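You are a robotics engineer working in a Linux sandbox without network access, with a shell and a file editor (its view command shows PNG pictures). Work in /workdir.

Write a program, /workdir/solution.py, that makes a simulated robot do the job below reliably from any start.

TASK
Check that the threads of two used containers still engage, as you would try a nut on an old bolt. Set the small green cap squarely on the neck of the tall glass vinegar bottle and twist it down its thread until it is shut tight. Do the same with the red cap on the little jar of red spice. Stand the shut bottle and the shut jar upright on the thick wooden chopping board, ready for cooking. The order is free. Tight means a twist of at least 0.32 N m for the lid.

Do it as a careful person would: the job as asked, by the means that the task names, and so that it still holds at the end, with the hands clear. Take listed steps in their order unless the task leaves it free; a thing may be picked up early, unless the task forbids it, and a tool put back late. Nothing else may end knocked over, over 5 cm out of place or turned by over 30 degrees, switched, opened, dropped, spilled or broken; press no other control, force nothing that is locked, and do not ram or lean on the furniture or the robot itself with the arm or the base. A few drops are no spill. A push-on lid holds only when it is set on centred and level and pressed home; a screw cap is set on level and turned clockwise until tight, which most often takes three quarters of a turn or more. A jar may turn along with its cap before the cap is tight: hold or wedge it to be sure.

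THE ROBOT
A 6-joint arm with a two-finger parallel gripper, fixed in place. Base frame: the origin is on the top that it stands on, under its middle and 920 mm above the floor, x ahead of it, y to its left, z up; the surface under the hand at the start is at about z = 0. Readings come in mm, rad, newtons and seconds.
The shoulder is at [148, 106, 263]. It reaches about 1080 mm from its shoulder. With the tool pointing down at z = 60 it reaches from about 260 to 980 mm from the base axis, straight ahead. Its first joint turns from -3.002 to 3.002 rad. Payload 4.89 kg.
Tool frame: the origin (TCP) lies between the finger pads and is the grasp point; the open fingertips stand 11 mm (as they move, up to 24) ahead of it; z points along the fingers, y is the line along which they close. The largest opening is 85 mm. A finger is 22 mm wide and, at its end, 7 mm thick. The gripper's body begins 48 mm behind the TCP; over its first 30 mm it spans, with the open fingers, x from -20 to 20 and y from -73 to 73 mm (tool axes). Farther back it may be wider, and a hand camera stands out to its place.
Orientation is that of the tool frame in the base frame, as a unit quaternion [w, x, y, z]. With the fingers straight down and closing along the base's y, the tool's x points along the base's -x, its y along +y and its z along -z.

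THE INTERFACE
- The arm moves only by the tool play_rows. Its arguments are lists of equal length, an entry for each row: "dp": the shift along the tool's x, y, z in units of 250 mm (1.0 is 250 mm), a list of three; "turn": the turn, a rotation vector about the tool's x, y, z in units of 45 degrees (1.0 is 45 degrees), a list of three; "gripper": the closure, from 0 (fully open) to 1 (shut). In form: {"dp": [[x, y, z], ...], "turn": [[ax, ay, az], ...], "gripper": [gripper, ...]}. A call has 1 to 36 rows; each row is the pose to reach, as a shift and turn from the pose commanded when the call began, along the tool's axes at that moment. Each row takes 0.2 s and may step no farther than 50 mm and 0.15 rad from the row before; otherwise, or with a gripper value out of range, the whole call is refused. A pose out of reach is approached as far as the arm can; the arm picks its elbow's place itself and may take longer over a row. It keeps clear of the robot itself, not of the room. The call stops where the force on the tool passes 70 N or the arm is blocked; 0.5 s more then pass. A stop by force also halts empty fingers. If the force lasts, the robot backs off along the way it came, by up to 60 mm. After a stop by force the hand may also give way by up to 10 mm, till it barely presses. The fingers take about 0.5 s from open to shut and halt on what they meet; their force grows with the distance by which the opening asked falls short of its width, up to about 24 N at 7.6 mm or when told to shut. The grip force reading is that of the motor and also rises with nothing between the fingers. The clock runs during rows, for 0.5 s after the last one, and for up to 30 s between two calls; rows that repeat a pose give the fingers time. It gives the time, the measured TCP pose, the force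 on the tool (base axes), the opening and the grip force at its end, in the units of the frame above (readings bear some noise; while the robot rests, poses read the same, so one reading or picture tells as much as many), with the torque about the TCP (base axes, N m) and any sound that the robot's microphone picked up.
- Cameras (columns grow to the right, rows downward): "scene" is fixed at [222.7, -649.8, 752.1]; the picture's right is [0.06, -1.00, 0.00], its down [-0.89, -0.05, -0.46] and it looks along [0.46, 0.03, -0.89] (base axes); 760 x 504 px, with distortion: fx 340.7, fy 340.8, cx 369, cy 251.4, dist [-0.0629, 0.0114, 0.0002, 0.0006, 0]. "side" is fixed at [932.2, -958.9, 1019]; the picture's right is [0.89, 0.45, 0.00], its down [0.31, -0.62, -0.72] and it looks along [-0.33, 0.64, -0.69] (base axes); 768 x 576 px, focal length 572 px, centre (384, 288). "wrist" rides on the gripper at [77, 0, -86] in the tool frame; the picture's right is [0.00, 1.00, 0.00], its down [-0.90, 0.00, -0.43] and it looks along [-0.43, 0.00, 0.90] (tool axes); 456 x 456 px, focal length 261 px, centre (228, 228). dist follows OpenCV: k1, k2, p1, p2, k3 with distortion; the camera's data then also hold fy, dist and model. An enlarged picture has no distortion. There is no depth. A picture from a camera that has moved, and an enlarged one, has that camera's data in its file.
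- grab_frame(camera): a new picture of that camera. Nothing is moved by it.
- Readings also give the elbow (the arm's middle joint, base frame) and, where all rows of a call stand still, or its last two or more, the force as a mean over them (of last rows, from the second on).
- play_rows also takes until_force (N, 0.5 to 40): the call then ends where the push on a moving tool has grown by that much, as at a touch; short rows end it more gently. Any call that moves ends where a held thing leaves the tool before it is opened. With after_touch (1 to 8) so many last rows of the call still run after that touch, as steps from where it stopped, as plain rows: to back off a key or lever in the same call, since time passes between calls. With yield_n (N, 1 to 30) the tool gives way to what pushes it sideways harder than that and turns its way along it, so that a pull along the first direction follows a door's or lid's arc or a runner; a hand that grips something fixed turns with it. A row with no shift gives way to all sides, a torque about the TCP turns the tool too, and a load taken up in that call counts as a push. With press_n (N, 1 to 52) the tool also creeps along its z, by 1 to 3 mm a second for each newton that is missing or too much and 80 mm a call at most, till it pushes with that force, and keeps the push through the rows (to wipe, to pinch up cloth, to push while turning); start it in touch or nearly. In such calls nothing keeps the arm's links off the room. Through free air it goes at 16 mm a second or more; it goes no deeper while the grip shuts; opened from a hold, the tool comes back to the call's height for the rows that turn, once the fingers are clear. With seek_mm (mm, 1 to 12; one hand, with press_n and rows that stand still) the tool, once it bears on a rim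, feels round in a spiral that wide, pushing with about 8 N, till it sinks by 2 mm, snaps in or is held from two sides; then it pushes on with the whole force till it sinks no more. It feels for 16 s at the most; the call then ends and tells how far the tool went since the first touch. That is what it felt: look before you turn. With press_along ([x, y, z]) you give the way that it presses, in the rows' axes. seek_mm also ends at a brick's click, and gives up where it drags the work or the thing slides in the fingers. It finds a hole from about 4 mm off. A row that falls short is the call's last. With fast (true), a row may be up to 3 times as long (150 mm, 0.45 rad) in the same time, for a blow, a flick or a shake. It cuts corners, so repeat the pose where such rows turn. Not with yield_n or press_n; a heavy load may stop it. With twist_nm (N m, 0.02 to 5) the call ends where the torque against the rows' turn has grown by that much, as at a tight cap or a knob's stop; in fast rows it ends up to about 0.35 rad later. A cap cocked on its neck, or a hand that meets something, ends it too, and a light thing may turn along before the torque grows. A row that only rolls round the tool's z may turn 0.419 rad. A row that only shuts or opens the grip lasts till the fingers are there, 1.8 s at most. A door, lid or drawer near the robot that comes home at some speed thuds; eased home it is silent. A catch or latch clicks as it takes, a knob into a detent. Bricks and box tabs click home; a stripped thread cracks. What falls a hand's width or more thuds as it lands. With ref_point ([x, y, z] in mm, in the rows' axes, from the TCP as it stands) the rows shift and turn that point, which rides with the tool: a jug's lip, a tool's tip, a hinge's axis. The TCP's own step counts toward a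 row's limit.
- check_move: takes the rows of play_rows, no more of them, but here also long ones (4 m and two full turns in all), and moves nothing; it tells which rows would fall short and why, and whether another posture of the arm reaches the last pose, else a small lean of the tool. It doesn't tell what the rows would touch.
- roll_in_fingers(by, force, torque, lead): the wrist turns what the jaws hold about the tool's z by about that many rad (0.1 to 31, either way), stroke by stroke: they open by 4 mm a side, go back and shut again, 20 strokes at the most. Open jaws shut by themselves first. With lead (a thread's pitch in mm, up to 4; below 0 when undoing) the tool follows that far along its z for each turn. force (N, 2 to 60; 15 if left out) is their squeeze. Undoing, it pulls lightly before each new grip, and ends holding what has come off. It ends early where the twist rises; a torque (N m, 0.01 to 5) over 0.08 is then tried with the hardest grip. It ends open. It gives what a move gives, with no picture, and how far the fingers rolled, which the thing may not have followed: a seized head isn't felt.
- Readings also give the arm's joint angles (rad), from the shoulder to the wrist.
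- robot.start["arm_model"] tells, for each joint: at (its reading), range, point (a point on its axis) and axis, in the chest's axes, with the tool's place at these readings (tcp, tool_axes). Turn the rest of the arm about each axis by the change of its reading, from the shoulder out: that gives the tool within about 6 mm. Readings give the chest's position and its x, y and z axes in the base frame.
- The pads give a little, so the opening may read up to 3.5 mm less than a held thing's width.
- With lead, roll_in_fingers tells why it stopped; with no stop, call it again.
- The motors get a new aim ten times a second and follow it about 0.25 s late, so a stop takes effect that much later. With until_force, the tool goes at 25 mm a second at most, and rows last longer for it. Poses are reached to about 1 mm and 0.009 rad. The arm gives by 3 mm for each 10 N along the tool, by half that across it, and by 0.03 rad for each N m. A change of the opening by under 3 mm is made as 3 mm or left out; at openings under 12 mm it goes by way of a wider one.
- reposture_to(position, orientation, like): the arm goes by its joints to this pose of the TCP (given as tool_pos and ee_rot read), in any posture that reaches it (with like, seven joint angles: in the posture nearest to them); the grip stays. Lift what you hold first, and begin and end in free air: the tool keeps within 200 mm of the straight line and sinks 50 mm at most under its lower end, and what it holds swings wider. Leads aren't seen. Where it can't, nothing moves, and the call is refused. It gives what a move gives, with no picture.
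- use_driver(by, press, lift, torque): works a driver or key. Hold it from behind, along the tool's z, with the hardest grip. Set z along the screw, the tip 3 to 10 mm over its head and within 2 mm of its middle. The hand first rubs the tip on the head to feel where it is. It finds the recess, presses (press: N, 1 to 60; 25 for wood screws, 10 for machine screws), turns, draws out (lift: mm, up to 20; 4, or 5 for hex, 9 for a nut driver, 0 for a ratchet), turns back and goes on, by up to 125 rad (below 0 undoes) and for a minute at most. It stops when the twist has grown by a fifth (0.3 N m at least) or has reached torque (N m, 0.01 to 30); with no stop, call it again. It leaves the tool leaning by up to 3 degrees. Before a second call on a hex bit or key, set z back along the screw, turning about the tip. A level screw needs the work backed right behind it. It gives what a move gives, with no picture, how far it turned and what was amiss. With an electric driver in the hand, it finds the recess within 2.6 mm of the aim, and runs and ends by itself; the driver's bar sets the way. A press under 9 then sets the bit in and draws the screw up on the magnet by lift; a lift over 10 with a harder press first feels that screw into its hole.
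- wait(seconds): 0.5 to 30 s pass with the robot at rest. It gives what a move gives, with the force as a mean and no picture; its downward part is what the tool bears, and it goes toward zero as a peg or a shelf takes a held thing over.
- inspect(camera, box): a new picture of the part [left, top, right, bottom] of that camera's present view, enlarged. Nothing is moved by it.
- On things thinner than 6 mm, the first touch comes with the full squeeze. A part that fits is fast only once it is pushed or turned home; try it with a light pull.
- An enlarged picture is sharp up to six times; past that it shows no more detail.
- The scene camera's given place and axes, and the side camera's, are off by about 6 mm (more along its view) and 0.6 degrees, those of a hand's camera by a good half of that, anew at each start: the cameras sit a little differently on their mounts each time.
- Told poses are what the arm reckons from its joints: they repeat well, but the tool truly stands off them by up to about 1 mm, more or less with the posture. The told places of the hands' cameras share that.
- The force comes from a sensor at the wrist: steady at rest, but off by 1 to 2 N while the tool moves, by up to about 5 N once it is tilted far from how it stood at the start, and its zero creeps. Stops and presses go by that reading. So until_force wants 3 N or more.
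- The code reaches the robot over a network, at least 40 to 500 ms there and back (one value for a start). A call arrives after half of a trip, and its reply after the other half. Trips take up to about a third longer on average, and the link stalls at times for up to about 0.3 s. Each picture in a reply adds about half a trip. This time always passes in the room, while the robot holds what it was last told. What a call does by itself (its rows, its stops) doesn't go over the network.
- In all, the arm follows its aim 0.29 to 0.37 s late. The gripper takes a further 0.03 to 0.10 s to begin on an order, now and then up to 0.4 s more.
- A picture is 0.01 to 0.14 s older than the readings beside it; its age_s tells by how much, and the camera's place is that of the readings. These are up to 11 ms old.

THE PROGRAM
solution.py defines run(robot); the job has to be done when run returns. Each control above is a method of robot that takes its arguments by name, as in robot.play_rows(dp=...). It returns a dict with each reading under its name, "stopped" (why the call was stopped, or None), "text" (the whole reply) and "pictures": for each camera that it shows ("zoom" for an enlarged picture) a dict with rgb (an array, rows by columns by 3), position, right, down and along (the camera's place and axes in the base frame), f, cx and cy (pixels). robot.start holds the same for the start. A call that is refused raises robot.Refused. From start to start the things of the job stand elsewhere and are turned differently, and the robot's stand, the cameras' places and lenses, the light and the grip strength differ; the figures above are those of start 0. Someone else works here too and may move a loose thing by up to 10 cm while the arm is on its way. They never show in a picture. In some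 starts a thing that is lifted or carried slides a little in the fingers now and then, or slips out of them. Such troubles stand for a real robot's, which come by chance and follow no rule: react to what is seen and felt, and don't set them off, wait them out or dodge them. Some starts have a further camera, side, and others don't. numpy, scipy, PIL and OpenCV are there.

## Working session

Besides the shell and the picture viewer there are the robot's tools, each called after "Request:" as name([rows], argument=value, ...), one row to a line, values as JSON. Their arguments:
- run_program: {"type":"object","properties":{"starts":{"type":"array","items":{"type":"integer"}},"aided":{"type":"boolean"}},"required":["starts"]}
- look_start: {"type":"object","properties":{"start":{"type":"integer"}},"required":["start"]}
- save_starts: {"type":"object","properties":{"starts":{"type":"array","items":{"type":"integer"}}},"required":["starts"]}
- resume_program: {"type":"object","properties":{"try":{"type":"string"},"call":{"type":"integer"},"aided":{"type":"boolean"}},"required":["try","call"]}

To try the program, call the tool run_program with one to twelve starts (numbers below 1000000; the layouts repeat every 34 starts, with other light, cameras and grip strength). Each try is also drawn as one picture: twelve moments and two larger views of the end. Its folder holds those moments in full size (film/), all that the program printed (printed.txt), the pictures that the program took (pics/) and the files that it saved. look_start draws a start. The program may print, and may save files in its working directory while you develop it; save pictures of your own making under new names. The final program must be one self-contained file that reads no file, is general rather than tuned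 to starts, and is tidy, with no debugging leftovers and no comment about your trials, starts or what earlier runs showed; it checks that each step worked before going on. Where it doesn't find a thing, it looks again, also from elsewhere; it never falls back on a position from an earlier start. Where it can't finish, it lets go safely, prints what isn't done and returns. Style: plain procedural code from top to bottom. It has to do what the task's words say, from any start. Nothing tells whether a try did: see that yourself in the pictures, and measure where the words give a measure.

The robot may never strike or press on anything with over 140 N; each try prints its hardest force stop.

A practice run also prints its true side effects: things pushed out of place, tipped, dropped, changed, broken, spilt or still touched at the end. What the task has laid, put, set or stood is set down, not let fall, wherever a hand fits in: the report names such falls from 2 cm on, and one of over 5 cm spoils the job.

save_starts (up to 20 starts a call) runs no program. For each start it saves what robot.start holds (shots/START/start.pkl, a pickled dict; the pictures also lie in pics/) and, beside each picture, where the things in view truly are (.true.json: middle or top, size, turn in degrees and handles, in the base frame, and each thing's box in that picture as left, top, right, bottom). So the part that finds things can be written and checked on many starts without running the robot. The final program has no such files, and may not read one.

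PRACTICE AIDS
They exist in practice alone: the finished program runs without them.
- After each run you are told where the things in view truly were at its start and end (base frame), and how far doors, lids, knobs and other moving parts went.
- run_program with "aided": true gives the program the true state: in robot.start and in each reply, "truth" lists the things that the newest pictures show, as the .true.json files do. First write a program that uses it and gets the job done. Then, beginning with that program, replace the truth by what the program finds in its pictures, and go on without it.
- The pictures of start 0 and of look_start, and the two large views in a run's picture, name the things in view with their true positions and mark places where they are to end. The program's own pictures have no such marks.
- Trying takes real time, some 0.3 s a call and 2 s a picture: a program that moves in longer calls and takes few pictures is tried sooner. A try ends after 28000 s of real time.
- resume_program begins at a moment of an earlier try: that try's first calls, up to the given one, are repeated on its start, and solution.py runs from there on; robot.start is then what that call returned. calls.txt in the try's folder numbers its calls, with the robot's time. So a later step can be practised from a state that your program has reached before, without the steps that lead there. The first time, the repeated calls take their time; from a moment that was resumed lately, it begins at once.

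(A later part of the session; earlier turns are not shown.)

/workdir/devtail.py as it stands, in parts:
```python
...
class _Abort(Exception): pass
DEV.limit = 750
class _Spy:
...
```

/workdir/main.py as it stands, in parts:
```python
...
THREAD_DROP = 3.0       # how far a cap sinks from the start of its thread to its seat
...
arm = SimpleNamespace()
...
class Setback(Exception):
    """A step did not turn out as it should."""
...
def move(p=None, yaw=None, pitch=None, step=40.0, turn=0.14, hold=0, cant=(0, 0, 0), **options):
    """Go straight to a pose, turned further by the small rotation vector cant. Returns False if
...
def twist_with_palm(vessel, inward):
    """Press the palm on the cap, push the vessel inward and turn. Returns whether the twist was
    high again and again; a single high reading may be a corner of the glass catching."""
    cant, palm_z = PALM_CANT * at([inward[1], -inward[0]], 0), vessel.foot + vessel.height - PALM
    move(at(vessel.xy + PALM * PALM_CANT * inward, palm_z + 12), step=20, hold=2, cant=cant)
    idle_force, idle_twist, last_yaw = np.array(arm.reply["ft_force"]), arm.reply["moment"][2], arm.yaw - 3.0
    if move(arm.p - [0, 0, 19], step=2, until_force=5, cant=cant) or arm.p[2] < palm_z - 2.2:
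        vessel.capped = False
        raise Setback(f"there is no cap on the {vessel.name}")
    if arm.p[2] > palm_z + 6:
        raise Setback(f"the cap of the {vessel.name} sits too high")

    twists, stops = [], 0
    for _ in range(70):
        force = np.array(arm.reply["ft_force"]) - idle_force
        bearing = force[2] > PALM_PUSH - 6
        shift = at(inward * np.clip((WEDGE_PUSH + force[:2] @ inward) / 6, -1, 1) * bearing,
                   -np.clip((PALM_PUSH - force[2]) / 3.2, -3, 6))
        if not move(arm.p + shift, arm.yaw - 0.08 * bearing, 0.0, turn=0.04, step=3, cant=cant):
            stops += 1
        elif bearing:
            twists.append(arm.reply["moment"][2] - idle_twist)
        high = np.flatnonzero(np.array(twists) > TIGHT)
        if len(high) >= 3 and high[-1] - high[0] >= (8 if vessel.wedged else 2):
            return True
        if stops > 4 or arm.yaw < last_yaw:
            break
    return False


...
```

```bash
cd /workdir; python - <<'E'
s=open('main.py').read()
a='''    if move(arm.p - [0, 0, 19], step=2, until_force=5, cant=cant) or arm.p[2] < palm_z - 2.2:
        vessel.capped = False
        raise Setback(f"there is no cap on the {vessel.name}")
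    if arm.p[2] > palm_z + 6:
        raise Setback(f"the cap of the {vessel.name} sits too high")
'''
assert a in s
s=s.replace(a,'''    if move(arm.p - [0, 0, 18], step=2, until_force=5, cant=cant) or arm.p[2] > palm_z + THREAD_DROP + 3:
        raise Setback(f"the cap of the {vessel.name} is not at the height of a screwed-on cap")
''')
open('main.py','w').write(s)
E
sed -i "s/DEV.limit = 750/DEV.limit = 620/" devtail.py; ./mk
```

```text
(no output)
```

Request:
run_program(starts=[3,15,21,24,4,5,12,13,14,16,17,18], aided=true)

```text
start 3: the program ran to its end; ended at 394 s after 255 calls; force stops 0; side effects: none; picture: runs/023_start3/film.png
truly, at the start (base frame, mm): vinegar bottle middle [922.0, -94.0, 117.0], turned 154.0 degrees; spice jar middle [425.0, -10.0, 50.0], turned -149.0 degrees; chopping board middle [372.0, -460.0, 20.0], turned 180.0 degrees; lid middle [480.0, -100.0, 9.0], turned 180.0 degrees; peeled potato middle [519.0, -340.0, 63.0], turned -161.0 degrees
truly, at the end (base frame, mm): vinegar bottle middle [308.0, -303.0, 157.0], turned 71.0 degrees; spice jar middle [408.0, -289.0, 90.0], turned 68.0 degrees; chopping board middle [371.0, -463.0, 20.0], turned -180.0 degrees; lid middle [308.0, -303.0, 268.0], turned -14.0 degrees; lid middle [408.0, -289.0, 135.0], turned -168.0 degrees; peeled potato middle [517.0, -343.0, 63.0], turned -161.0 degrees; glass water bowl middle [381.0, -463.0, 83.0], turned -180.0 degrees
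truly, parts that move: cloth drawer slides from 0 (shut) to 350 (open) mm: 0 at the start, 0 to 0 on the way, 0 at the end
The spice jar is shut and on the board.
The vinegar bottle is shut and on the board.

start 15: the program ran to its end; ended at 503 s after 269 calls; force stops 0; side effects: none; picture: runs/023_start15/film.png
truly, at the start (base frame, mm): vinegar bottle middle [704.0, -23.0, 117.0], turned -92.0 degrees; spice jar middle [638.0, -106.0, 50.0], turned 82.0 degrees; chopping board middle [372.0, -460.0, 20.0], turned 180.0 degrees; peeled potato middle [519.0, -340.0, 63.0], turned -161.0 degrees; glass water bowl middle [382.0, -460.0, 83.0], turned -180.0 degrees; lid middle [480.0, -100.0, 9.0], turned 180.0 degrees
truly, at the end (base frame, mm): vinegar bottle middle [296.0, -302.0, 157.0], turned -164.0 degrees; spice jar middle [406.0, -288.0, 90.0], turned -75.0 degrees; chopping board middle [371.0, -462.0, 20.0], turned -180.0 degrees; lid middle [296.0, -302.0, 268.0], turned -6.0 degrees; lid middle [406.0, -288.0, 135.0], turned 159.0 degrees; peeled potato middle [518.0, -342.0, 63.0], turned -161.0 degrees; glass water bowl middle [381.0, -462.0, 83.0], turned -180.0 degrees
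The spice jar is shut and on the board.
The vinegar bottle is shut and on the board.

start 21: the program ran to its end; ended at 620 s after 388 calls; force stops 0; side effects: vinegar/cap is still touched; picture: runs/023_start21/film.png
truly, at the start (base frame, mm): vinegar bottle middle [1112.0, -6.0, 117.0], turned 109.0 degrees; spice jar middle [491.0, -25.0, 50.0], turned -66.0 degrees; chopping board middle [472.0, -460.0, 20.0], turned 180.0 degrees; lid middle [580.0, -100.0, 9.0], turned 180.0 degrees
truly, at the end (base frame, mm): vinegar bottle middle [690.0, 18.0, 117.0], turned 51.0 degrees; spice jar middle [501.0, -296.0, 90.0], turned 7.0 degrees; chopping board middle [469.0, -470.0, 20.0], turned -179.0 degrees; lid middle [689.0, 18.0, 227.0], turned 158.0 degrees; lid middle [501.0, -296.0, 135.0], turned 27.0 degrees; peeled potato middle [614.0, -348.0, 63.0], turned -161.0 degrees
Trying again: the cap of the spice jar is not tight yet
Trying again: the cap of the vinegar bottle is not tight yet
DEV ABORT

start 24: the program ran to its end; ended at 471 s after 257 calls; force stops 0; side effects: none; picture: runs/023_start24/film.png
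truly, at the start (base frame, mm): vinegar bottle middle [1013.0, -138.0, 117.0], turned -50.0 degrees; spice jar middle [519.0, -35.0, 50.0], turned -52.0 degrees; chopping board middle [422.0, -460.0, 20.0], turned 180.0 degrees; lid middle [530.0, -100.0, 9.0], turned 180.0 degrees; peeled potato middle [569.0, -340.0, 63.0], turned -161.0 degrees
truly, at the end (base frame, mm): vinegar bottle middle [349.0, -303.0, 157.0], turned -131.0 degrees; spice jar middle [460.0, -289.0, 90.0], turned 163.0 degrees; chopping board middle [421.0, -462.0, 20.0], turned -180.0 degrees; lid middle [349.0, -303.0, 268.0], turned -111.0 degrees; lid middle [460.0, -289.0, 135.0], turned -148.0 degrees; peeled potato middle [570.0, -344.0, 63.0], turned -161.0 degrees; glass water bowl middle [431.0, -462.0, 83.0], turned -180.0 degrees
truly, parts that move: cloth drawer slides from 0 (shut) to 350 (open) mm: 0 at the start, 0 to 0 on the way, 0 at the end
The spice jar is shut and on the board.
The vinegar bottle is shut and on the board.

start 4: the program ran to its end; ended at 428 s after 276 calls; force stops 0; side effects: none; picture: runs/023_start4/film.png
truly, at the start (base frame, mm): vinegar bottle middle [965.0, 111.0, 117.0], turned 167.0 degrees; spice jar middle [882.0, -39.0, 50.0], turned 92.0 degrees; chopping board middle [472.0, -410.0, 20.0], turned 180.0 degrees
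truly, at the end (base frame, mm): vinegar bottle middle [408.0, -252.0, 157.0], turned 84.0 degrees; spice jar middle [507.0, -238.0, 90.0], turned -75.0 degrees; chopping board middle [471.0, -413.0, 20.0], turned -180.0 degrees; lid middle [408.0, -252.0, 268.0], turned -14.0 degrees; lid middle [507.0, -238.0, 135.0], turned -100.0 degrees; peeled potato middle [617.0, -294.0, 63.0], turned -161.0 degrees; glass water bowl middle [481.0, -413.0, 83.0], turned -180.0 degrees
The spice jar is shut and on the board.
The vinegar bottle is shut and on the board.

start 5: the program ran to its end; ended at 377 s after 261 calls; force stops 0; side effects: none; picture: runs/023_start5/film.png
truly, at the start (base frame, mm): vinegar bottle middle [1064.0, 48.0, 117.0], turned -124.0 degrees; spice jar middle [515.0, 127.0, 50.0], turned 37.0 degrees; chopping board middle [422.0, -410.0, 20.0], turned 180.0 degrees
truly, at the end (base frame, mm): vinegar bottle middle [360.0, -252.0, 157.0], turned 154.0 degrees; spice jar middle [458.0, -240.0, 90.0], turned -78.0 degrees; chopping board middle [421.0, -412.0, 20.0], turned -180.0 degrees; lid middle [360.0, -252.0, 268.0], turned -31.0 degrees; lid middle [458.0, -240.0, 135.0], turned -36.0 degrees; peeled potato middle [568.0, -292.0, 63.0], turned -161.0 degrees; glass water bowl middle [431.0, -412.0, 83.0], turned -180.0 degrees
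truly, parts that move: cloth drawer slides from 0 (shut) to 350 (open) mm: 0 at the start, 0 to 0 on the way, 0 at the end
The spice jar is shut and on the board.
The vinegar bottle is shut and on the board.

start 12: the program ran to its end; ended at 621 s after 337 calls; force stops 0; side effects: none; picture: runs/023_start12/film.png
truly, at the start (base frame, mm): vinegar bottle middle [900.0, -137.0, 117.0], turned -178.0 degrees; spice jar middle [811.0, 60.0, 50.0], turned 52.0 degrees; chopping board middle [422.0, -460.0, 20.0], turned 180.0 degrees; glass water bowl middle [432.0, -460.0, 83.0], turned -180.0 degrees; peeled potato middle [569.0, -340.0, 63.0], turned -161.0 degrees
truly, at the end (base frame, mm): vinegar bottle middle [900.0, -137.0, 117.0], turned -178.0 degrees; spice jar middle [756.0, 20.0, 50.0], turned -68.0 degrees; chopping board middle [422.0, -460.0, 20.0], turned 180.0 degrees; lid middle [491.0, -110.0, 9.0], turned 139.0 degrees; peeled potato middle [569.0, -340.0, 63.0], turned -161.0 degrees; lid middle [780.0, -100.0, 9.0], turned 180.0 degrees; glass water bowl middle [432.0, -460.0, 83.0], turned 180.0 degrees
Trying again: the red cap slipped out of the fingers
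Trying again: the red cap does not go onto the neck
Trying again: the red cap does not go onto the neck
DEV ABORT

start 13: the program ran to its end; ended at 394 s after 260 calls; force stops 0; side effects: none; picture: runs/023_start13/film.png
truly, at the start (base frame, mm): vinegar bottle middle [1027.0, -16.0, 117.0], turned 85.0 degrees; spice jar middle [844.0, 12.0, 50.0], turned -18.0 degrees; chopping board middle [422.0, -460.0, 20.0], turned 180.0 degrees; lid middle [530.0, -100.0, 9.0], turned 180.0 degrees; peeled potato middle [569.0, -340.0, 63.0], turned -161.0 degrees
truly, at the end (base frame, mm): vinegar bottle middle [356.0, -302.0, 157.0], turned 6.0 degrees; spice jar middle [456.0, -290.0, 90.0], turned -168.0 degrees; chopping board middle [421.0, -463.0, 20.0], turned -180.0 degrees; lid middle [356.0, -302.0, 268.0], turned -28.0 degrees; lid middle [456.0, -290.0, 135.0], turned -71.0 degrees; peeled potato middle [567.0, -343.0, 63.0], turned -161.0 degrees; glass water bowl middle [431.0, -463.0, 83.0], turned -180.0 degrees
The spice jar is shut and on the board.
The vinegar bottle is shut and on the board.

start 14: the program ran to its end; ended at 434 s after 260 calls; force stops 0; side effects: none; picture: runs/023_start14/film.png
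truly, at the start (base frame, mm): vinegar bottle middle [919.0, -71.0, 117.0], turned 63.0 degrees; spice jar middle [678.0, 54.0, 50.0], turned 78.0 degrees; chopping board middle [472.0, -460.0, 20.0], turned 180.0 degrees; glass water bowl middle [482.0, -460.0, 83.0], turned -180.0 degrees; potato middle [145.0, -448.0, 88.0], turned -85.0 degrees; potato middle [134.0, -375.0, 72.0], turned 136.0 degrees; peeled potato middle [619.0, -340.0, 63.0], turned -161.0 degrees; potato middle [93.0, -475.0, 77.0], turned 123.0 degrees
truly, at the end (base frame, mm): vinegar bottle middle [393.0, -302.0, 157.0], turned -16.0 degrees; spice jar middle [493.0, -289.0, 90.0], turned -76.0 degrees; chopping board middle [471.0, -463.0, 20.0], turned -180.0 degrees; lid middle [393.0, -302.0, 268.0], turned -14.0 degrees; lid middle [493.0, -289.0, 135.0], turned -77.0 degrees; peeled potato middle [619.0, -345.0, 63.0], turned -161.0 degrees; glass water bowl middle [481.0, -463.0, 83.0], turned -180.0 degrees
truly, parts that move: cloth drawer slides from 0 (shut) to 350 (open) mm: 0 at the start, 0 to 0 on the way, 0 at the end
The spice jar is shut and on the board.
The vinegar bottle is shut and on the board.

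start 16: the program ran to its end; ended at 420 s after 234 calls; force stops 0; side effects: none; picture: runs/023_start16/film.png
truly, at the start (base frame, mm): vinegar bottle middle [789.0, 66.0, 117.0], turned -69.0 degrees; spice jar middle [463.0, -180.0, 50.0], turned -4.0 degrees; chopping board middle [372.0, -460.0, 20.0], turned 180.0 degrees
truly, at the end (base frame, mm): vinegar bottle middle [299.0, -302.0, 157.0], turned -134.0 degrees; spice jar middle [408.0, -288.0, 90.0], turned -140.0 degrees; chopping board middle [371.0, -461.0, 20.0], turned -180.0 degrees; lid middle [299.0, -302.0, 268.0], turned 7.0 degrees; lid middle [408.0, -288.0, 135.0], turned 44.0 degrees; peeled potato middle [518.0, -342.0, 63.0], turned -161.0 degrees; glass water bowl middle [381.0, -461.0, 83.0], turned -180.0 degrees
The spice jar is shut and on the board.
The vinegar bottle is shut and on the board.

start 17: the program ran to its end; ended at 433 s after 264 calls; force stops 0; side effects: none; picture: runs/023_start17/film.png
truly, at the start (base frame, mm): vinegar bottle middle [925.0, 39.0, 117.0], turned -15.0 degrees; spice jar middle [635.0, -75.0, 50.0], turned 155.0 degrees; chopping board middle [372.0, -460.0, 20.0], turned 180.0 degrees; peeled potato middle [519.0, -340.0, 63.0], turned -161.0 degrees; glass water bowl middle [382.0, -460.0, 83.0], turned 180.0 degrees
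truly, at the end (base frame, mm): vinegar bottle middle [301.0, -301.0, 157.0], turned -85.0 degrees; spice jar middle [403.0, -288.0, 90.0], turned 14.0 degrees; chopping board middle [371.0, -462.0, 20.0], turned -180.0 degrees; lid middle [301.0, -301.0, 268.0], turned -2.0 degrees; lid middle [403.0, -288.0, 135.0], turned -67.0 degrees; peeled potato middle [518.0, -342.0, 63.0], turned -161.0 degrees; glass water bowl middle [381.0, -462.0, 83.0], turned -180.0 degrees
The spice jar is shut and on the board.
The vinegar bottle is shut and on the board.

start 18: the program ran to its end; ended at 430 s after 269 calls; force stops 0; side effects: none; picture: runs/023_start18/film.png
truly, at the start (base frame, mm): vinegar bottle middle [1030.0, 9.0, 117.0], turned 89.0 degrees; spice jar middle [721.0, 64.0, 50.0], turned -49.0 degrees; chopping board middle [422.0, -460.0, 20.0], turned 180.0 degrees
truly, at the end (base frame, mm): vinegar bottle middle [356.0, -301.0, 157.0], turned -3.0 degrees; spice jar middle [466.0, -290.0, 90.0], turned 162.0 degrees; chopping board middle [421.0, -463.0, 20.0], turned -180.0 degrees; lid middle [356.0, -301.0, 268.0], turned -41.0 degrees; lid middle [466.0, -290.0, 135.0], turned -69.0 degrees; peeled potato middle [567.0, -343.0, 63.0], turned -161.0 degrees; glass water bowl middle [431.0, -463.0, 83.0], turned -180.0 degrees
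The spice jar is shut and on the board.
The vinegar bottle is shut and on the board.
```

```bash
cd /workdir && wc -l main.py devtail.py && sed -n 1,420p main.py
```

```text
  971 main.py
   75 devtail.py
 1046 total
"""Screw the caps onto the spice jar and the vinegar bottle and stand both on the chopping board.

Everything is found with the wrist camera. The fingers run each cap down its thread. The last
twist is given with the palm, whose push holds the glass on the table; the narrow jar is wedged
against the side of the board as well. Lengths are in mm, angles in rad, forces in N.
"""
from types import SimpleNamespace

import cv2
import numpy as np
from scipy.spatial.transform import Rotation

# The robot
CAMERA_PLACE = (77.0, 0.0, -86.0)
CAMERA_TILT = np.radians(25.4)
CAMERA_F, CAMERA_SIZE = 261.0, 456
FULL_GAP = 85.0
PALM = 48.0             # behind the TCP
FINGERTIP = 24.0        # ahead of the TCP, with the fingers shut
ROLL = 2.9              # how far the wrist rolls either way
UPRIGHT_REACH = 890.0   # farther out the hand has to lean
TRAVEL_Z = 335.0
SURVEY = [((400, -330, 470), -1.57, 0.0), ((400, -200, 470), -0.3, 0.0), ((430, 60, 470), 0.0, 0.0),
          ((640, 60, 470), 0.0, 0.2), ((600, -170, 470), 0.0, 0.1), ((790, -150, 470), 0.0, 0.4),
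          ((820, 60, 470), 0.0, 0.45)]

# The job
BOARD_LENGTH, BOARD_DEPTH, BOARD_TOP = 440.0, 429.0, 40.0
CAP_HEIGHT = 18.0
THREAD_DROP = 3.0       # how far a cap sinks from the start of its thread to its seat
HOVER = 15.0            # glass is carried this close above what it stands on
PALM_PUSH, WEDGE_PUSH = 51.0, 16.0
PALM_CANT = 0.035       # the palm bears on the side of the cap away from the board, so the jar cannot tip
TIGHT = 0.45            # N m, with a margin over the 0.32 asked for
ATTEMPTS = 8

# A plan of the work top
CELL = 3.0
GRID_X, GRID_Y = np.meshgrid(np.arange(0.0, 1260, CELL), np.arange(-750.0, 300, CELL))

arm = SimpleNamespace()
room = SimpleNamespace()


class Setback(Exception):
    """A step did not turn out as it should."""


class Hitch(Setback):
    """A setback after which it is still known where everything stands."""


# ---------------------------------------------------------------- the things

def redness(rgb):
    r, g, b = np.moveaxis(cv2.GaussianBlur(rgb.astype(np.float32), (0, 0), 0.8), 2, 0)
    return np.minimum(r - g, r - 2 * g + b) / (r + 20)


def greenness(rgb):
    r, g, b = np.moveaxis(cv2.GaussianBlur(rgb.astype(np.float32), (0, 0), 0.8), 2, 0)
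    return np.maximum((g - np.maximum(r, b)) / (g + 20), -0.1)


def describe_things():
    """An outline is a list of level arcs (radius, height, from, to) with the thing's colour inside
    (outside for a negative radius). Their degrees count both ways from the side facing the camera."""
    def thing(**facts):
        return SimpleNamespace(xy=None, foot=0.0, guesses=[], capped=False, tight=False, **facts)

    red = thing(name="red cap", tint=redness, radius=19.6, height=CAP_HEIGHT, width=39, grip_z=25.5, lean=0.4,
                outline=[(19.7, 0, 0, 80), (19.3, 17.3, 100, 180)], least_share=0.75)
    green = thing(name="green cap", tint=greenness, radius=15.8, height=CAP_HEIGHT, width=31.5, grip_z=25.5, lean=0.4,
                  outline=[(15.8, 0, 0, 80), (15.2, 17.6, 100, 180)], least_share=0.75)
    room.jar = thing(name="spice jar", tint=redness, radius=21.5, height=104.0, width=43, grip_z=70.0, lean=0.6,
                     weight=1.5, cap=red, look_z=175.0, screw_push=15, wedged=True,
                     outline=[(14.6, 75.5, 115, 180), (16.2, 101.5, 0, 52), (21.2, 73, 60, 108)], least_share=0.62,
                     capped_outline=[(19.3, 103.3, 92, 180), (21.4, 73, 48, 72)])
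    room.bottle = thing(name="vinegar bottle", tint=greenness, radius=33.0, height=237.0, width=31, grip_z=228.0, lean=0.87,
                        weight=7.3, cap=green, look_z=295.0, screw_push=8, wedged=False,
                        outline=[(15.9, 213, 0, 104), (-13.7, 215.9, 0, 80)], least_share=0.72,
                        capped_outline=[(15.8, 219, 0, 80), (15.2, 236.6, 100, 180)])
    room.things = [red, green, room.jar, room.bottle]
    room.board = None
    room.clutter = []


def others(thing):
    """The other things that stand in a known place."""
    return [t for t in room.things if t is not thing and t is not arm.held and t.xy is not None]


def heading(angle):
    return np.array([np.cos(angle), np.sin(angle)])


def at(xy, z):
    return np.array([xy[0], xy[1], z], float)


# ---------------------------------------------------------------- moving

def orient(yaw, pitch=0.0):
    """The tool's axes: fingers down, leaning outward by pitch, turned by yaw about the vertical."""
    return Rotation.from_euler("yz", [-pitch, yaw]).as_matrix() @ np.diag([-1.0, 1.0, -1.0])


def middle_yaw(xy):
    """The yaw at which the wrist's roll is in the middle of its range."""
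    x, y = xy[0] - 60, xy[1]
    return np.arctan2(y, x) - np.arcsin(134 / np.hypot(x, y))


def measured():
    w, x, y, z = arm.reply["ee_rot"]
    return np.array(arm.reply["tool_pos"], float), Rotation.from_quat([x, y, z, w]).as_matrix()


def adopt_measured():
    """Take the measured pose for the commanded one."""
    arm.p, arm.axes = measured()
    axes, joints = arm.axes, arm.reply["joint angles"]
    yaw = np.arctan2(-axes[0, 1], axes[1, 1])
    arm.yaw = yaw + 2 * np.pi * np.round((joints[0] - joints[-1] - yaw) / (2 * np.pi))
    arm.pitch = np.arctan2(axes[:2, 2] @ heading(yaw), -axes[2, 2])


def move(p=None, yaw=None, pitch=None, step=40.0, turn=0.14, hold=0, cant=(0, 0, 0), **options):
    """Go straight to a pose, turned further by the small rotation vector cant. Returns False if
    the move ended early."""
    begin = np.r_[arm.p, arm.yaw, arm.pitch]
    end = np.r_[arm.p if p is None else p, arm.yaw if yaw is None else yaw, arm.pitch if pitch is None else pitch]
    change = end - begin
    count = int(np.ceil(max(1, np.linalg.norm(change[:3]) / step, np.linalg.norm(change[3:]) / turn)))
    rows = [begin + change * min(1, (i + 1) / count) for i in range(count + hold)]
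    per_call = min(36, int(3 / turn))
    for first in range(0, len(rows), per_call):
        part = rows[first:first + per_call]
        frames = [Rotation.from_rotvec(cant).as_matrix() @ orient(*row[3:]) for row in part]
        arm.reply = arm.robot.play_rows(
            dp=[(arm.axes.T @ (row[:3] - arm.p) / 250).tolist() for row in part],
            turn=[(Rotation.from_matrix(arm.axes.T @ frame).as_rotvec() / (np.pi / 4)).tolist() for frame in frames],
            gripper=[arm.closure] * len(part), **options)
        arm.p, (arm.yaw, arm.pitch), arm.axes = part[-1][:3], part[-1][3:], frames[-1]
        if arm.reply["stopped"] or "out of reach" in arm.reply["text"]:
            adopt_measured()
            if arm.held and "left the tool" in arm.reply["text"]:
                raise Setback(f"the {arm.held.name} slipped out of the fingers")
            return False
    return True


def go(p, yaw=None, pitch=None, **options):
    """A move through free air that has to arrive."""
    yaw, pitch = arm.yaw if yaw is None else yaw, arm.pitch if pitch is None else pitch
    for _ in range(3):
        if not move(p, yaw, pitch, **options):
            raise Setback(f"a move fell short ({arm.reply['stopped'] or 'out of reach'})")
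        place, axes = measured()
        askew = Rotation.from_matrix(axes.T @ orient(yaw, pitch)).magnitude()
        if np.abs(place - arm.p).max() < 1.5 and askew < 0.016:
            return
        adopt_measured()


def go_exactly(p):
    go(p, hold=1)
    for _ in range(3):
        miss = p[:2] - measured()[0][:2]
        if np.linalg.norm(miss) < 0.3:
            return
        move(arm.p + at(miss, 0), hold=1)


def roll(yaw):
    if not move(yaw=yaw, turn=0.4, hold=2):
        raise Setback("the wrist could not turn")


def rise():
    if arm.p[2] < TRAVEL_Z - 5:
        go(at(arm.p, TRAVEL_Z) if arm.pitch < 0.1 else arm.p - orient(arm.yaw, arm.pitch)[:, 2] * 200)


def travel(p, yaw, pitch=0.0):
    """Go over the top of everything to a pose."""
    rise()
    go(at(p, max(p[2], TRAVEL_Z)), yaw, pitch, hold=1)
    if p[2] < TRAVEL_Z:
        go(p, hold=1)


def feel(way, force=4, step=2):
    """Creep along a way. Returns whether the hand, or what it holds, met something."""
    return not move(arm.p + way, step=step, until_force=force)


def set_gap(gap):
    arm.closure = float(np.clip(1 - gap / FULL_GAP, 0, 1))
    arm.reply = arm.robot.play_rows(dp=[[0, 0, 0]], turn=[[0, 0, 0]], gripper=[arm.closure])


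# ---------------------------------------------------------------- seeing

def project(camera, points):
    d = np.asarray(points, float) - camera["position"]
    depth = np.maximum(d @ camera["along"], 1e-3)
    return (camera["cx"] + camera["f"] * (d @ camera["right"]) / depth,
            camera["cy"] + camera["f"] * (d @ camera["down"]) / depth)


def take_picture(aim=None, half_width=None):
    """A wrist picture, enlarged round a point if one is given. The camera's place is reckoned
    from the tool's, so that what is measured in the picture fits the arm's own readings."""
    place, axes = measured()
    s, c = np.sin(CAMERA_TILT), np.cos(CAMERA_TILT)
    camera = dict(position=place + axes @ arm.camera_place, right=axes[:, 1], down=axes @ [-c, 0, -s],
                  along=axes @ [-s, 0, c], f=CAMERA_F, cx=CAMERA_SIZE / 2, cy=CAMERA_SIZE / 2)
    half = CAMERA_SIZE if aim is None else max(38, int(CAMERA_F * half_width / np.linalg.norm(aim - camera["position"]) * 1.15))
    if 2 * half >= CAMERA_SIZE:
        shot = arm.robot.grab_frame(camera="wrist")["pictures"]["wrist"]
    else:
        left, top = (int(np.clip(v - half, 0, CAMERA_SIZE - 2 * half)) for v in project(camera, aim))
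        shot = arm.robot.inspect(camera="wrist", box=[left, top, left + 2 * half, top + 2 * half])["pictures"]["zoom"]
    camera.update({key: shot[key] for key in ("rgb", "f", "cx", "cy")})
    return camera


def sample(picture, image, points):
    """The image's values where a two-dimensional array of points appears in the picture."""
    u, v = project(picture, points)
    return cv2.remap(image, (u - 0.5).astype(np.float32), (v - 0.5).astype(np.float32), cv2.INTER_LINEAR)


def from_above(picture, image, z):
    return sample(picture, image, np.dstack([GRID_X, GRID_Y, np.full_like(GRID_X, z)]))


def in_view(picture, z):
    """The cells of the plan that the picture shows at this height, clear of the fingers."""
    v, u = np.mgrid[:picture["rgb"].shape[0], :picture["rgb"].shape[1]]
    across, down = (u - picture["cx"]) / picture["f"], (v - picture["cy"]) / picture["f"]
    free = down < 0.03 if arm.held else (down < 0.13) | ((np.abs(across) < 0.33) & (down < 0.65))
    return cv2.erode(from_above(picture, free.astype(np.float32), z), np.ones((9, 9))) > 0.99


def mosaic(pictures, z):
    seen = [in_view(picture, z)[..., None] for picture in pictures]
    total = sum(from_above(picture, picture["rgb"], z).astype(np.float32) * s for picture, s in zip(pictures, seen))
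    return (total / np.maximum(sum(seen), 1)).astype(np.float32), sum(seen)[..., 0] > 0


def cell_of(xy):
    return (np.clip(np.round((xy[..., 1] - GRID_Y[0, 0]) / CELL).astype(int), 0, GRID_Y.shape[0] - 1),
            np.clip(np.round((xy[..., 0] - GRID_X[0, 0]) / CELL).astype(int), 0, GRID_X.shape[1] - 1))


def outline_contrast(picture, tint, outline, foot, centres, margin):
    """For each centre, the step in colour across the outline at points all along it."""
    facing = np.arctan2(*(picture["position"][:2] - centres).T[::-1])[:, None]
    steps = []
    for radius, z, first, last in outline:
        angles = np.radians(np.arange(first + 4, last, 8.0))
        angles = facing + np.r_[angles, -angles]
        inside, outside = (sample(picture, tint, np.dstack([centres[:, :1] + r * np.cos(angles),
                                                            centres[:, 1:] + r * np.sin(angles),
                                                            np.full_like(angles, foot + z)]))
                           for r in (abs(radius - margin), abs(radius + margin)))
        steps.append(inside - outside)
    return np.hstack(steps)


def square_of(xy, reach, step):
    a = np.arange(-reach, reach + step / 2, step)
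    return np.stack(np.meshgrid(xy[0] + a, xy[1] + a), -1).reshape(-1, 2)


def mid_height(outline):
    return np.mean([arc[1] for arc in outline])


def fit_outline(picture, tint, outline, foot, xy, reach):
    """Where within reach of xy the outline fits best, and the share of it that shows there.
    Its size may vary a little, since the camera sits nearer or farther than it is told to."""
    middle = mid_height(outline)
    distance = np.linalg.norm(picture["position"] - at(xy, foot + middle))

    def best(image, centres, shifts, margin, bounds):
        sized = [[(r * size, middle + (z - middle) * size, first, last) for r, z, first, last in outline]
                 for size in 1 + shifts / distance]
        scores = np.array([np.clip(outline_contrast(picture, image, arcs, foot, centres, margin), *bounds).mean(1) for arcs in sized])
        size, centre = np.unravel_index(scores.argmax(), scores.shape)
        return centres[centre], sized[size]

    xy, _ = best(tint, square_of(xy, reach, max(1.0, reach / 70)), np.array([-9, 0, 9]), 1.5, (-0.1, 0.2))
    smooth = cv2.GaussianBlur(tint, (0, 0), 0.5 * picture["f"] / distance)
    xy, arcs = best(smooth, square_of(xy, 2.1, 0.1), np.arange(-16, 17, 2), 0.8, (-1, 1))
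    return xy, float((outline_contrast(picture, tint, arcs, foot, xy[None], 1.5) > 0.07).mean())


def blot_out(picture, image, thing, margin, bottom, top):
    """Wipe a thing, between two heights over its foot, from an image."""
    points = np.array([at(thing.xy + (thing.radius + margin) * heading(a), thing.foot + z)
                       for a in np.arange(0, 6.28, 0.4) for z in (bottom, top)])
    if ((points - picture["position"]) @ picture["along"]).min() > 30:
        cv2.fillConvexPoly(image, cv2.convexHull(np.stack(project(picture, points), 1).astype(np.int32)), float(np.median(image)))


def sight(thing, reach, least_share=None):
    """Look for a thing within reach of where it is thought to be. Returns its place or None."""
    outline = thing.capped_outline if thing.capped else thing.outline
    picture = take_picture(at(thing.xy, thing.foot + mid_height(outline)), reach + 28)
    tint = thing.tint(picture["rgb"])
    for other in others(thing) if reach > 50 else []:
        blot_out(picture, tint, other, 2, 0, min(other.height, 130))
    xy, share = fit_outline(picture, tint, outline, thing.foot, thing.xy, reach)
    return xy if share > (least_share or thing.least_share) else None


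def ring_kernel(inner, outer):
    a = np.arange(-14, 15) * CELL
    r = np.hypot(*np.meshgrid(a, a))
    kernel = ((r >= inner) & (r <= outer)).astype(np.float32)
    return kernel / kernel.sum()


def likely_places(pictures, masks, z, kernel):
    """Places, best first, at which the pictures agree on a patch of colour at this height."""
    total, views = np.zeros(GRID_X.shape), np.zeros(GRID_X.shape)
    for picture, mask in zip(pictures, masks):
        seen = in_view(picture, z)
        total += seen * np.sqrt(np.clip(cv2.filter2D(from_above(picture, mask, z), -1, kernel), 0, 1))
        views += seen
    score = np.where((views >= 2) & (GRID_X > 200), total / (views + 0.3), 0) ** 2
    places = []
    while len(places) < 3 and score.max() > 0.2:
        best = np.unravel_index(score.argmax(), score.shape)
        places.append((float(score[best]), np.array([GRID_X[best], GRID_Y[best]])))
        score[np.hypot(GRID_X - GRID_X[best], GRID_Y - GRID_Y[best]) < 45] = 0
    return places


def guess_place(thing, pictures, masks):
    """Keep the likeliest places of a thing, on the table or on the board."""
    if thing is room.bottle and not thing.capped:
        z, kernel = 215, 2.5 * (ring_kernel(9, 18) - ring_kernel(24, 33))
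    elif thing is room.jar:
        z, kernel = 90 if thing.capped else 68, ring_kernel(0, 19)
    else:
        r = thing.cap.radius if thing.capped else thing.radius
        z, kernel = thing.height - 8, ring_kernel(0, r - 2) - ring_kernel(r + 7, r + 16)
    found = [(score, xy, foot) for foot in (0.0, BOARD_TOP)
             for score, xy in likely_places(pictures, masks, foot + z, kernel)
             if (board_distance(xy) < 0) == (foot > 0)]
    thing.guesses = [guess[1:] for guess in sorted(found, key=lambda guess: -guess[0])]
    thing.xy, thing.foot = thing.guesses.pop(0) if thing.guesses else (None, 0.0)


def find_board(pictures):
    """The board's rough place: a rectangle more yellow than what lies round its front half."""
    plan, seen = mosaic(pictures, BOARD_TOP)
    yellow = np.clip(plan[..., 1] - plan[..., 2], 0, 70)
    a = np.arange(-110, 111) * CELL
    x, y = np.meshgrid(a, a)
    best = (0.0, None, None)
    for angle in np.radians(np.arange(-45, 46, 3.0)):
        along, out = x * np.cos(angle) + y * np.sin(angle), y * np.cos(angle) - x * np.sin(angle)
        beyond = np.maximum(np.abs(along) - BOARD_LENGTH / 2, out - BOARD_DEPTH / 2)
        means = []
        for band in ((beyond > -30) & (beyond < 0), (beyond > 0) & (beyond < 30)):
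            kernel = (band & (out > 0)).astype(np.float32)
            shown = cv2.filter2D(seen.astype(np.float32), -1, kernel, borderType=cv2.BORDER_CONSTANT)
            means.append(np.where(shown > 0.8 * kernel.sum(), cv2.filter2D(yellow, -1, kernel) / np.maximum(shown, 1), np.nan))
        score = np.nan_to_num(means[0] - means[1])
        cell = np.unravel_index(score.argmax(), score.shape)
        if score[cell] > best[0]:
            best = (score[cell], np.array([GRID_X[cell], GRID_Y[cell]]), angle)
    if best[0] < 10:
        raise Setback("the chopping board is not in sight")
    room.board = SimpleNamespace(front=best[1] + BOARD_DEPTH / 2 * heading(best[2] + np.pi / 2), angle=best[2])


def by_board(along, out):
    """A point given along the board's front edge and outward from it."""
    board = room.board
    return (board.front + np.multiply.outer(along, heading(board.angle))
            + np.multiply.outer(out, heading(board.angle + np.pi / 2)))


def board_distance(xy):
    d = xy - by_board(0, -BOARD_DEPTH / 2)
    return np.maximum(np.abs(d @ heading(room.board.angle)) - BOARD_LENGTH / 2,
                      np.abs(d @ heading(room.board.angle + np.pi / 2)) - BOARD_DEPTH / 2)


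def study_board():
    """Measure the board's front edge from straight above it, and note what lies on the board."""
    travel(at(by_board(0, -95), 400), room.board.angle - np.pi / 2)
    picture = take_picture()
    along, out = np.meshgrid(np.arange(-190.0, 191, 5), np.arange(-40.0, 40, 0.5), indexing="ij")
    light = np.log(cv2.GaussianBlur(picture["rgb"][..., 1].astype(np.float32), (0, 0), 0.8) + 15)
    strip = sample(picture, light, np.dstack([by_board(along, out), np.full_like(along, BOARD_TOP)]))
    edge = out[0, 4:-4][(strip[:, :-8] - strip[:, 8:]).argmax(1)]
    on_line = np.abs(edge - np.median(edge)) < 15
    for tolerance in (6, 3, 2):
        if on_line.mean() < 0.4:
            raise Setback("the front edge of the board does not show")
        slope, offset = np.polyfit(along[on_line, 0], edge[on_line], 1)
        on_line = np.abs(edge - offset - slope * along[:, 0]) < tolerance
    room.board.front, room.board.angle = by_board(0, offset), room.board.angle + np.arctan(slope)

    plan, seen = mosaic([picture], BOARD_TOP + 20)
    plan = cv2.GaussianBlur(plan, (0, 0), 2.5)
    paleness = (plan[..., 1] + plan[..., 2] / 2) / (plan[..., 0] + 1)
    top = seen & (board_distance(np.dstack([GRID_X, GRID_Y])) < -15)
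    foreign = cv2.morphologyEx((top & (paleness > np.median(paleness[top]) + 0.17)).astype(np.uint8),
                               cv2.MORPH_OPEN, np.ones((7, 7)))
    room.clutter = [(np.array([x, y]), 15.0, BOARD_TOP + 60)
                    for x, y, taken in zip(*(a[::4, ::4].ravel() for a in (GRID_X, GRID_Y, foreign))) if taken]
```

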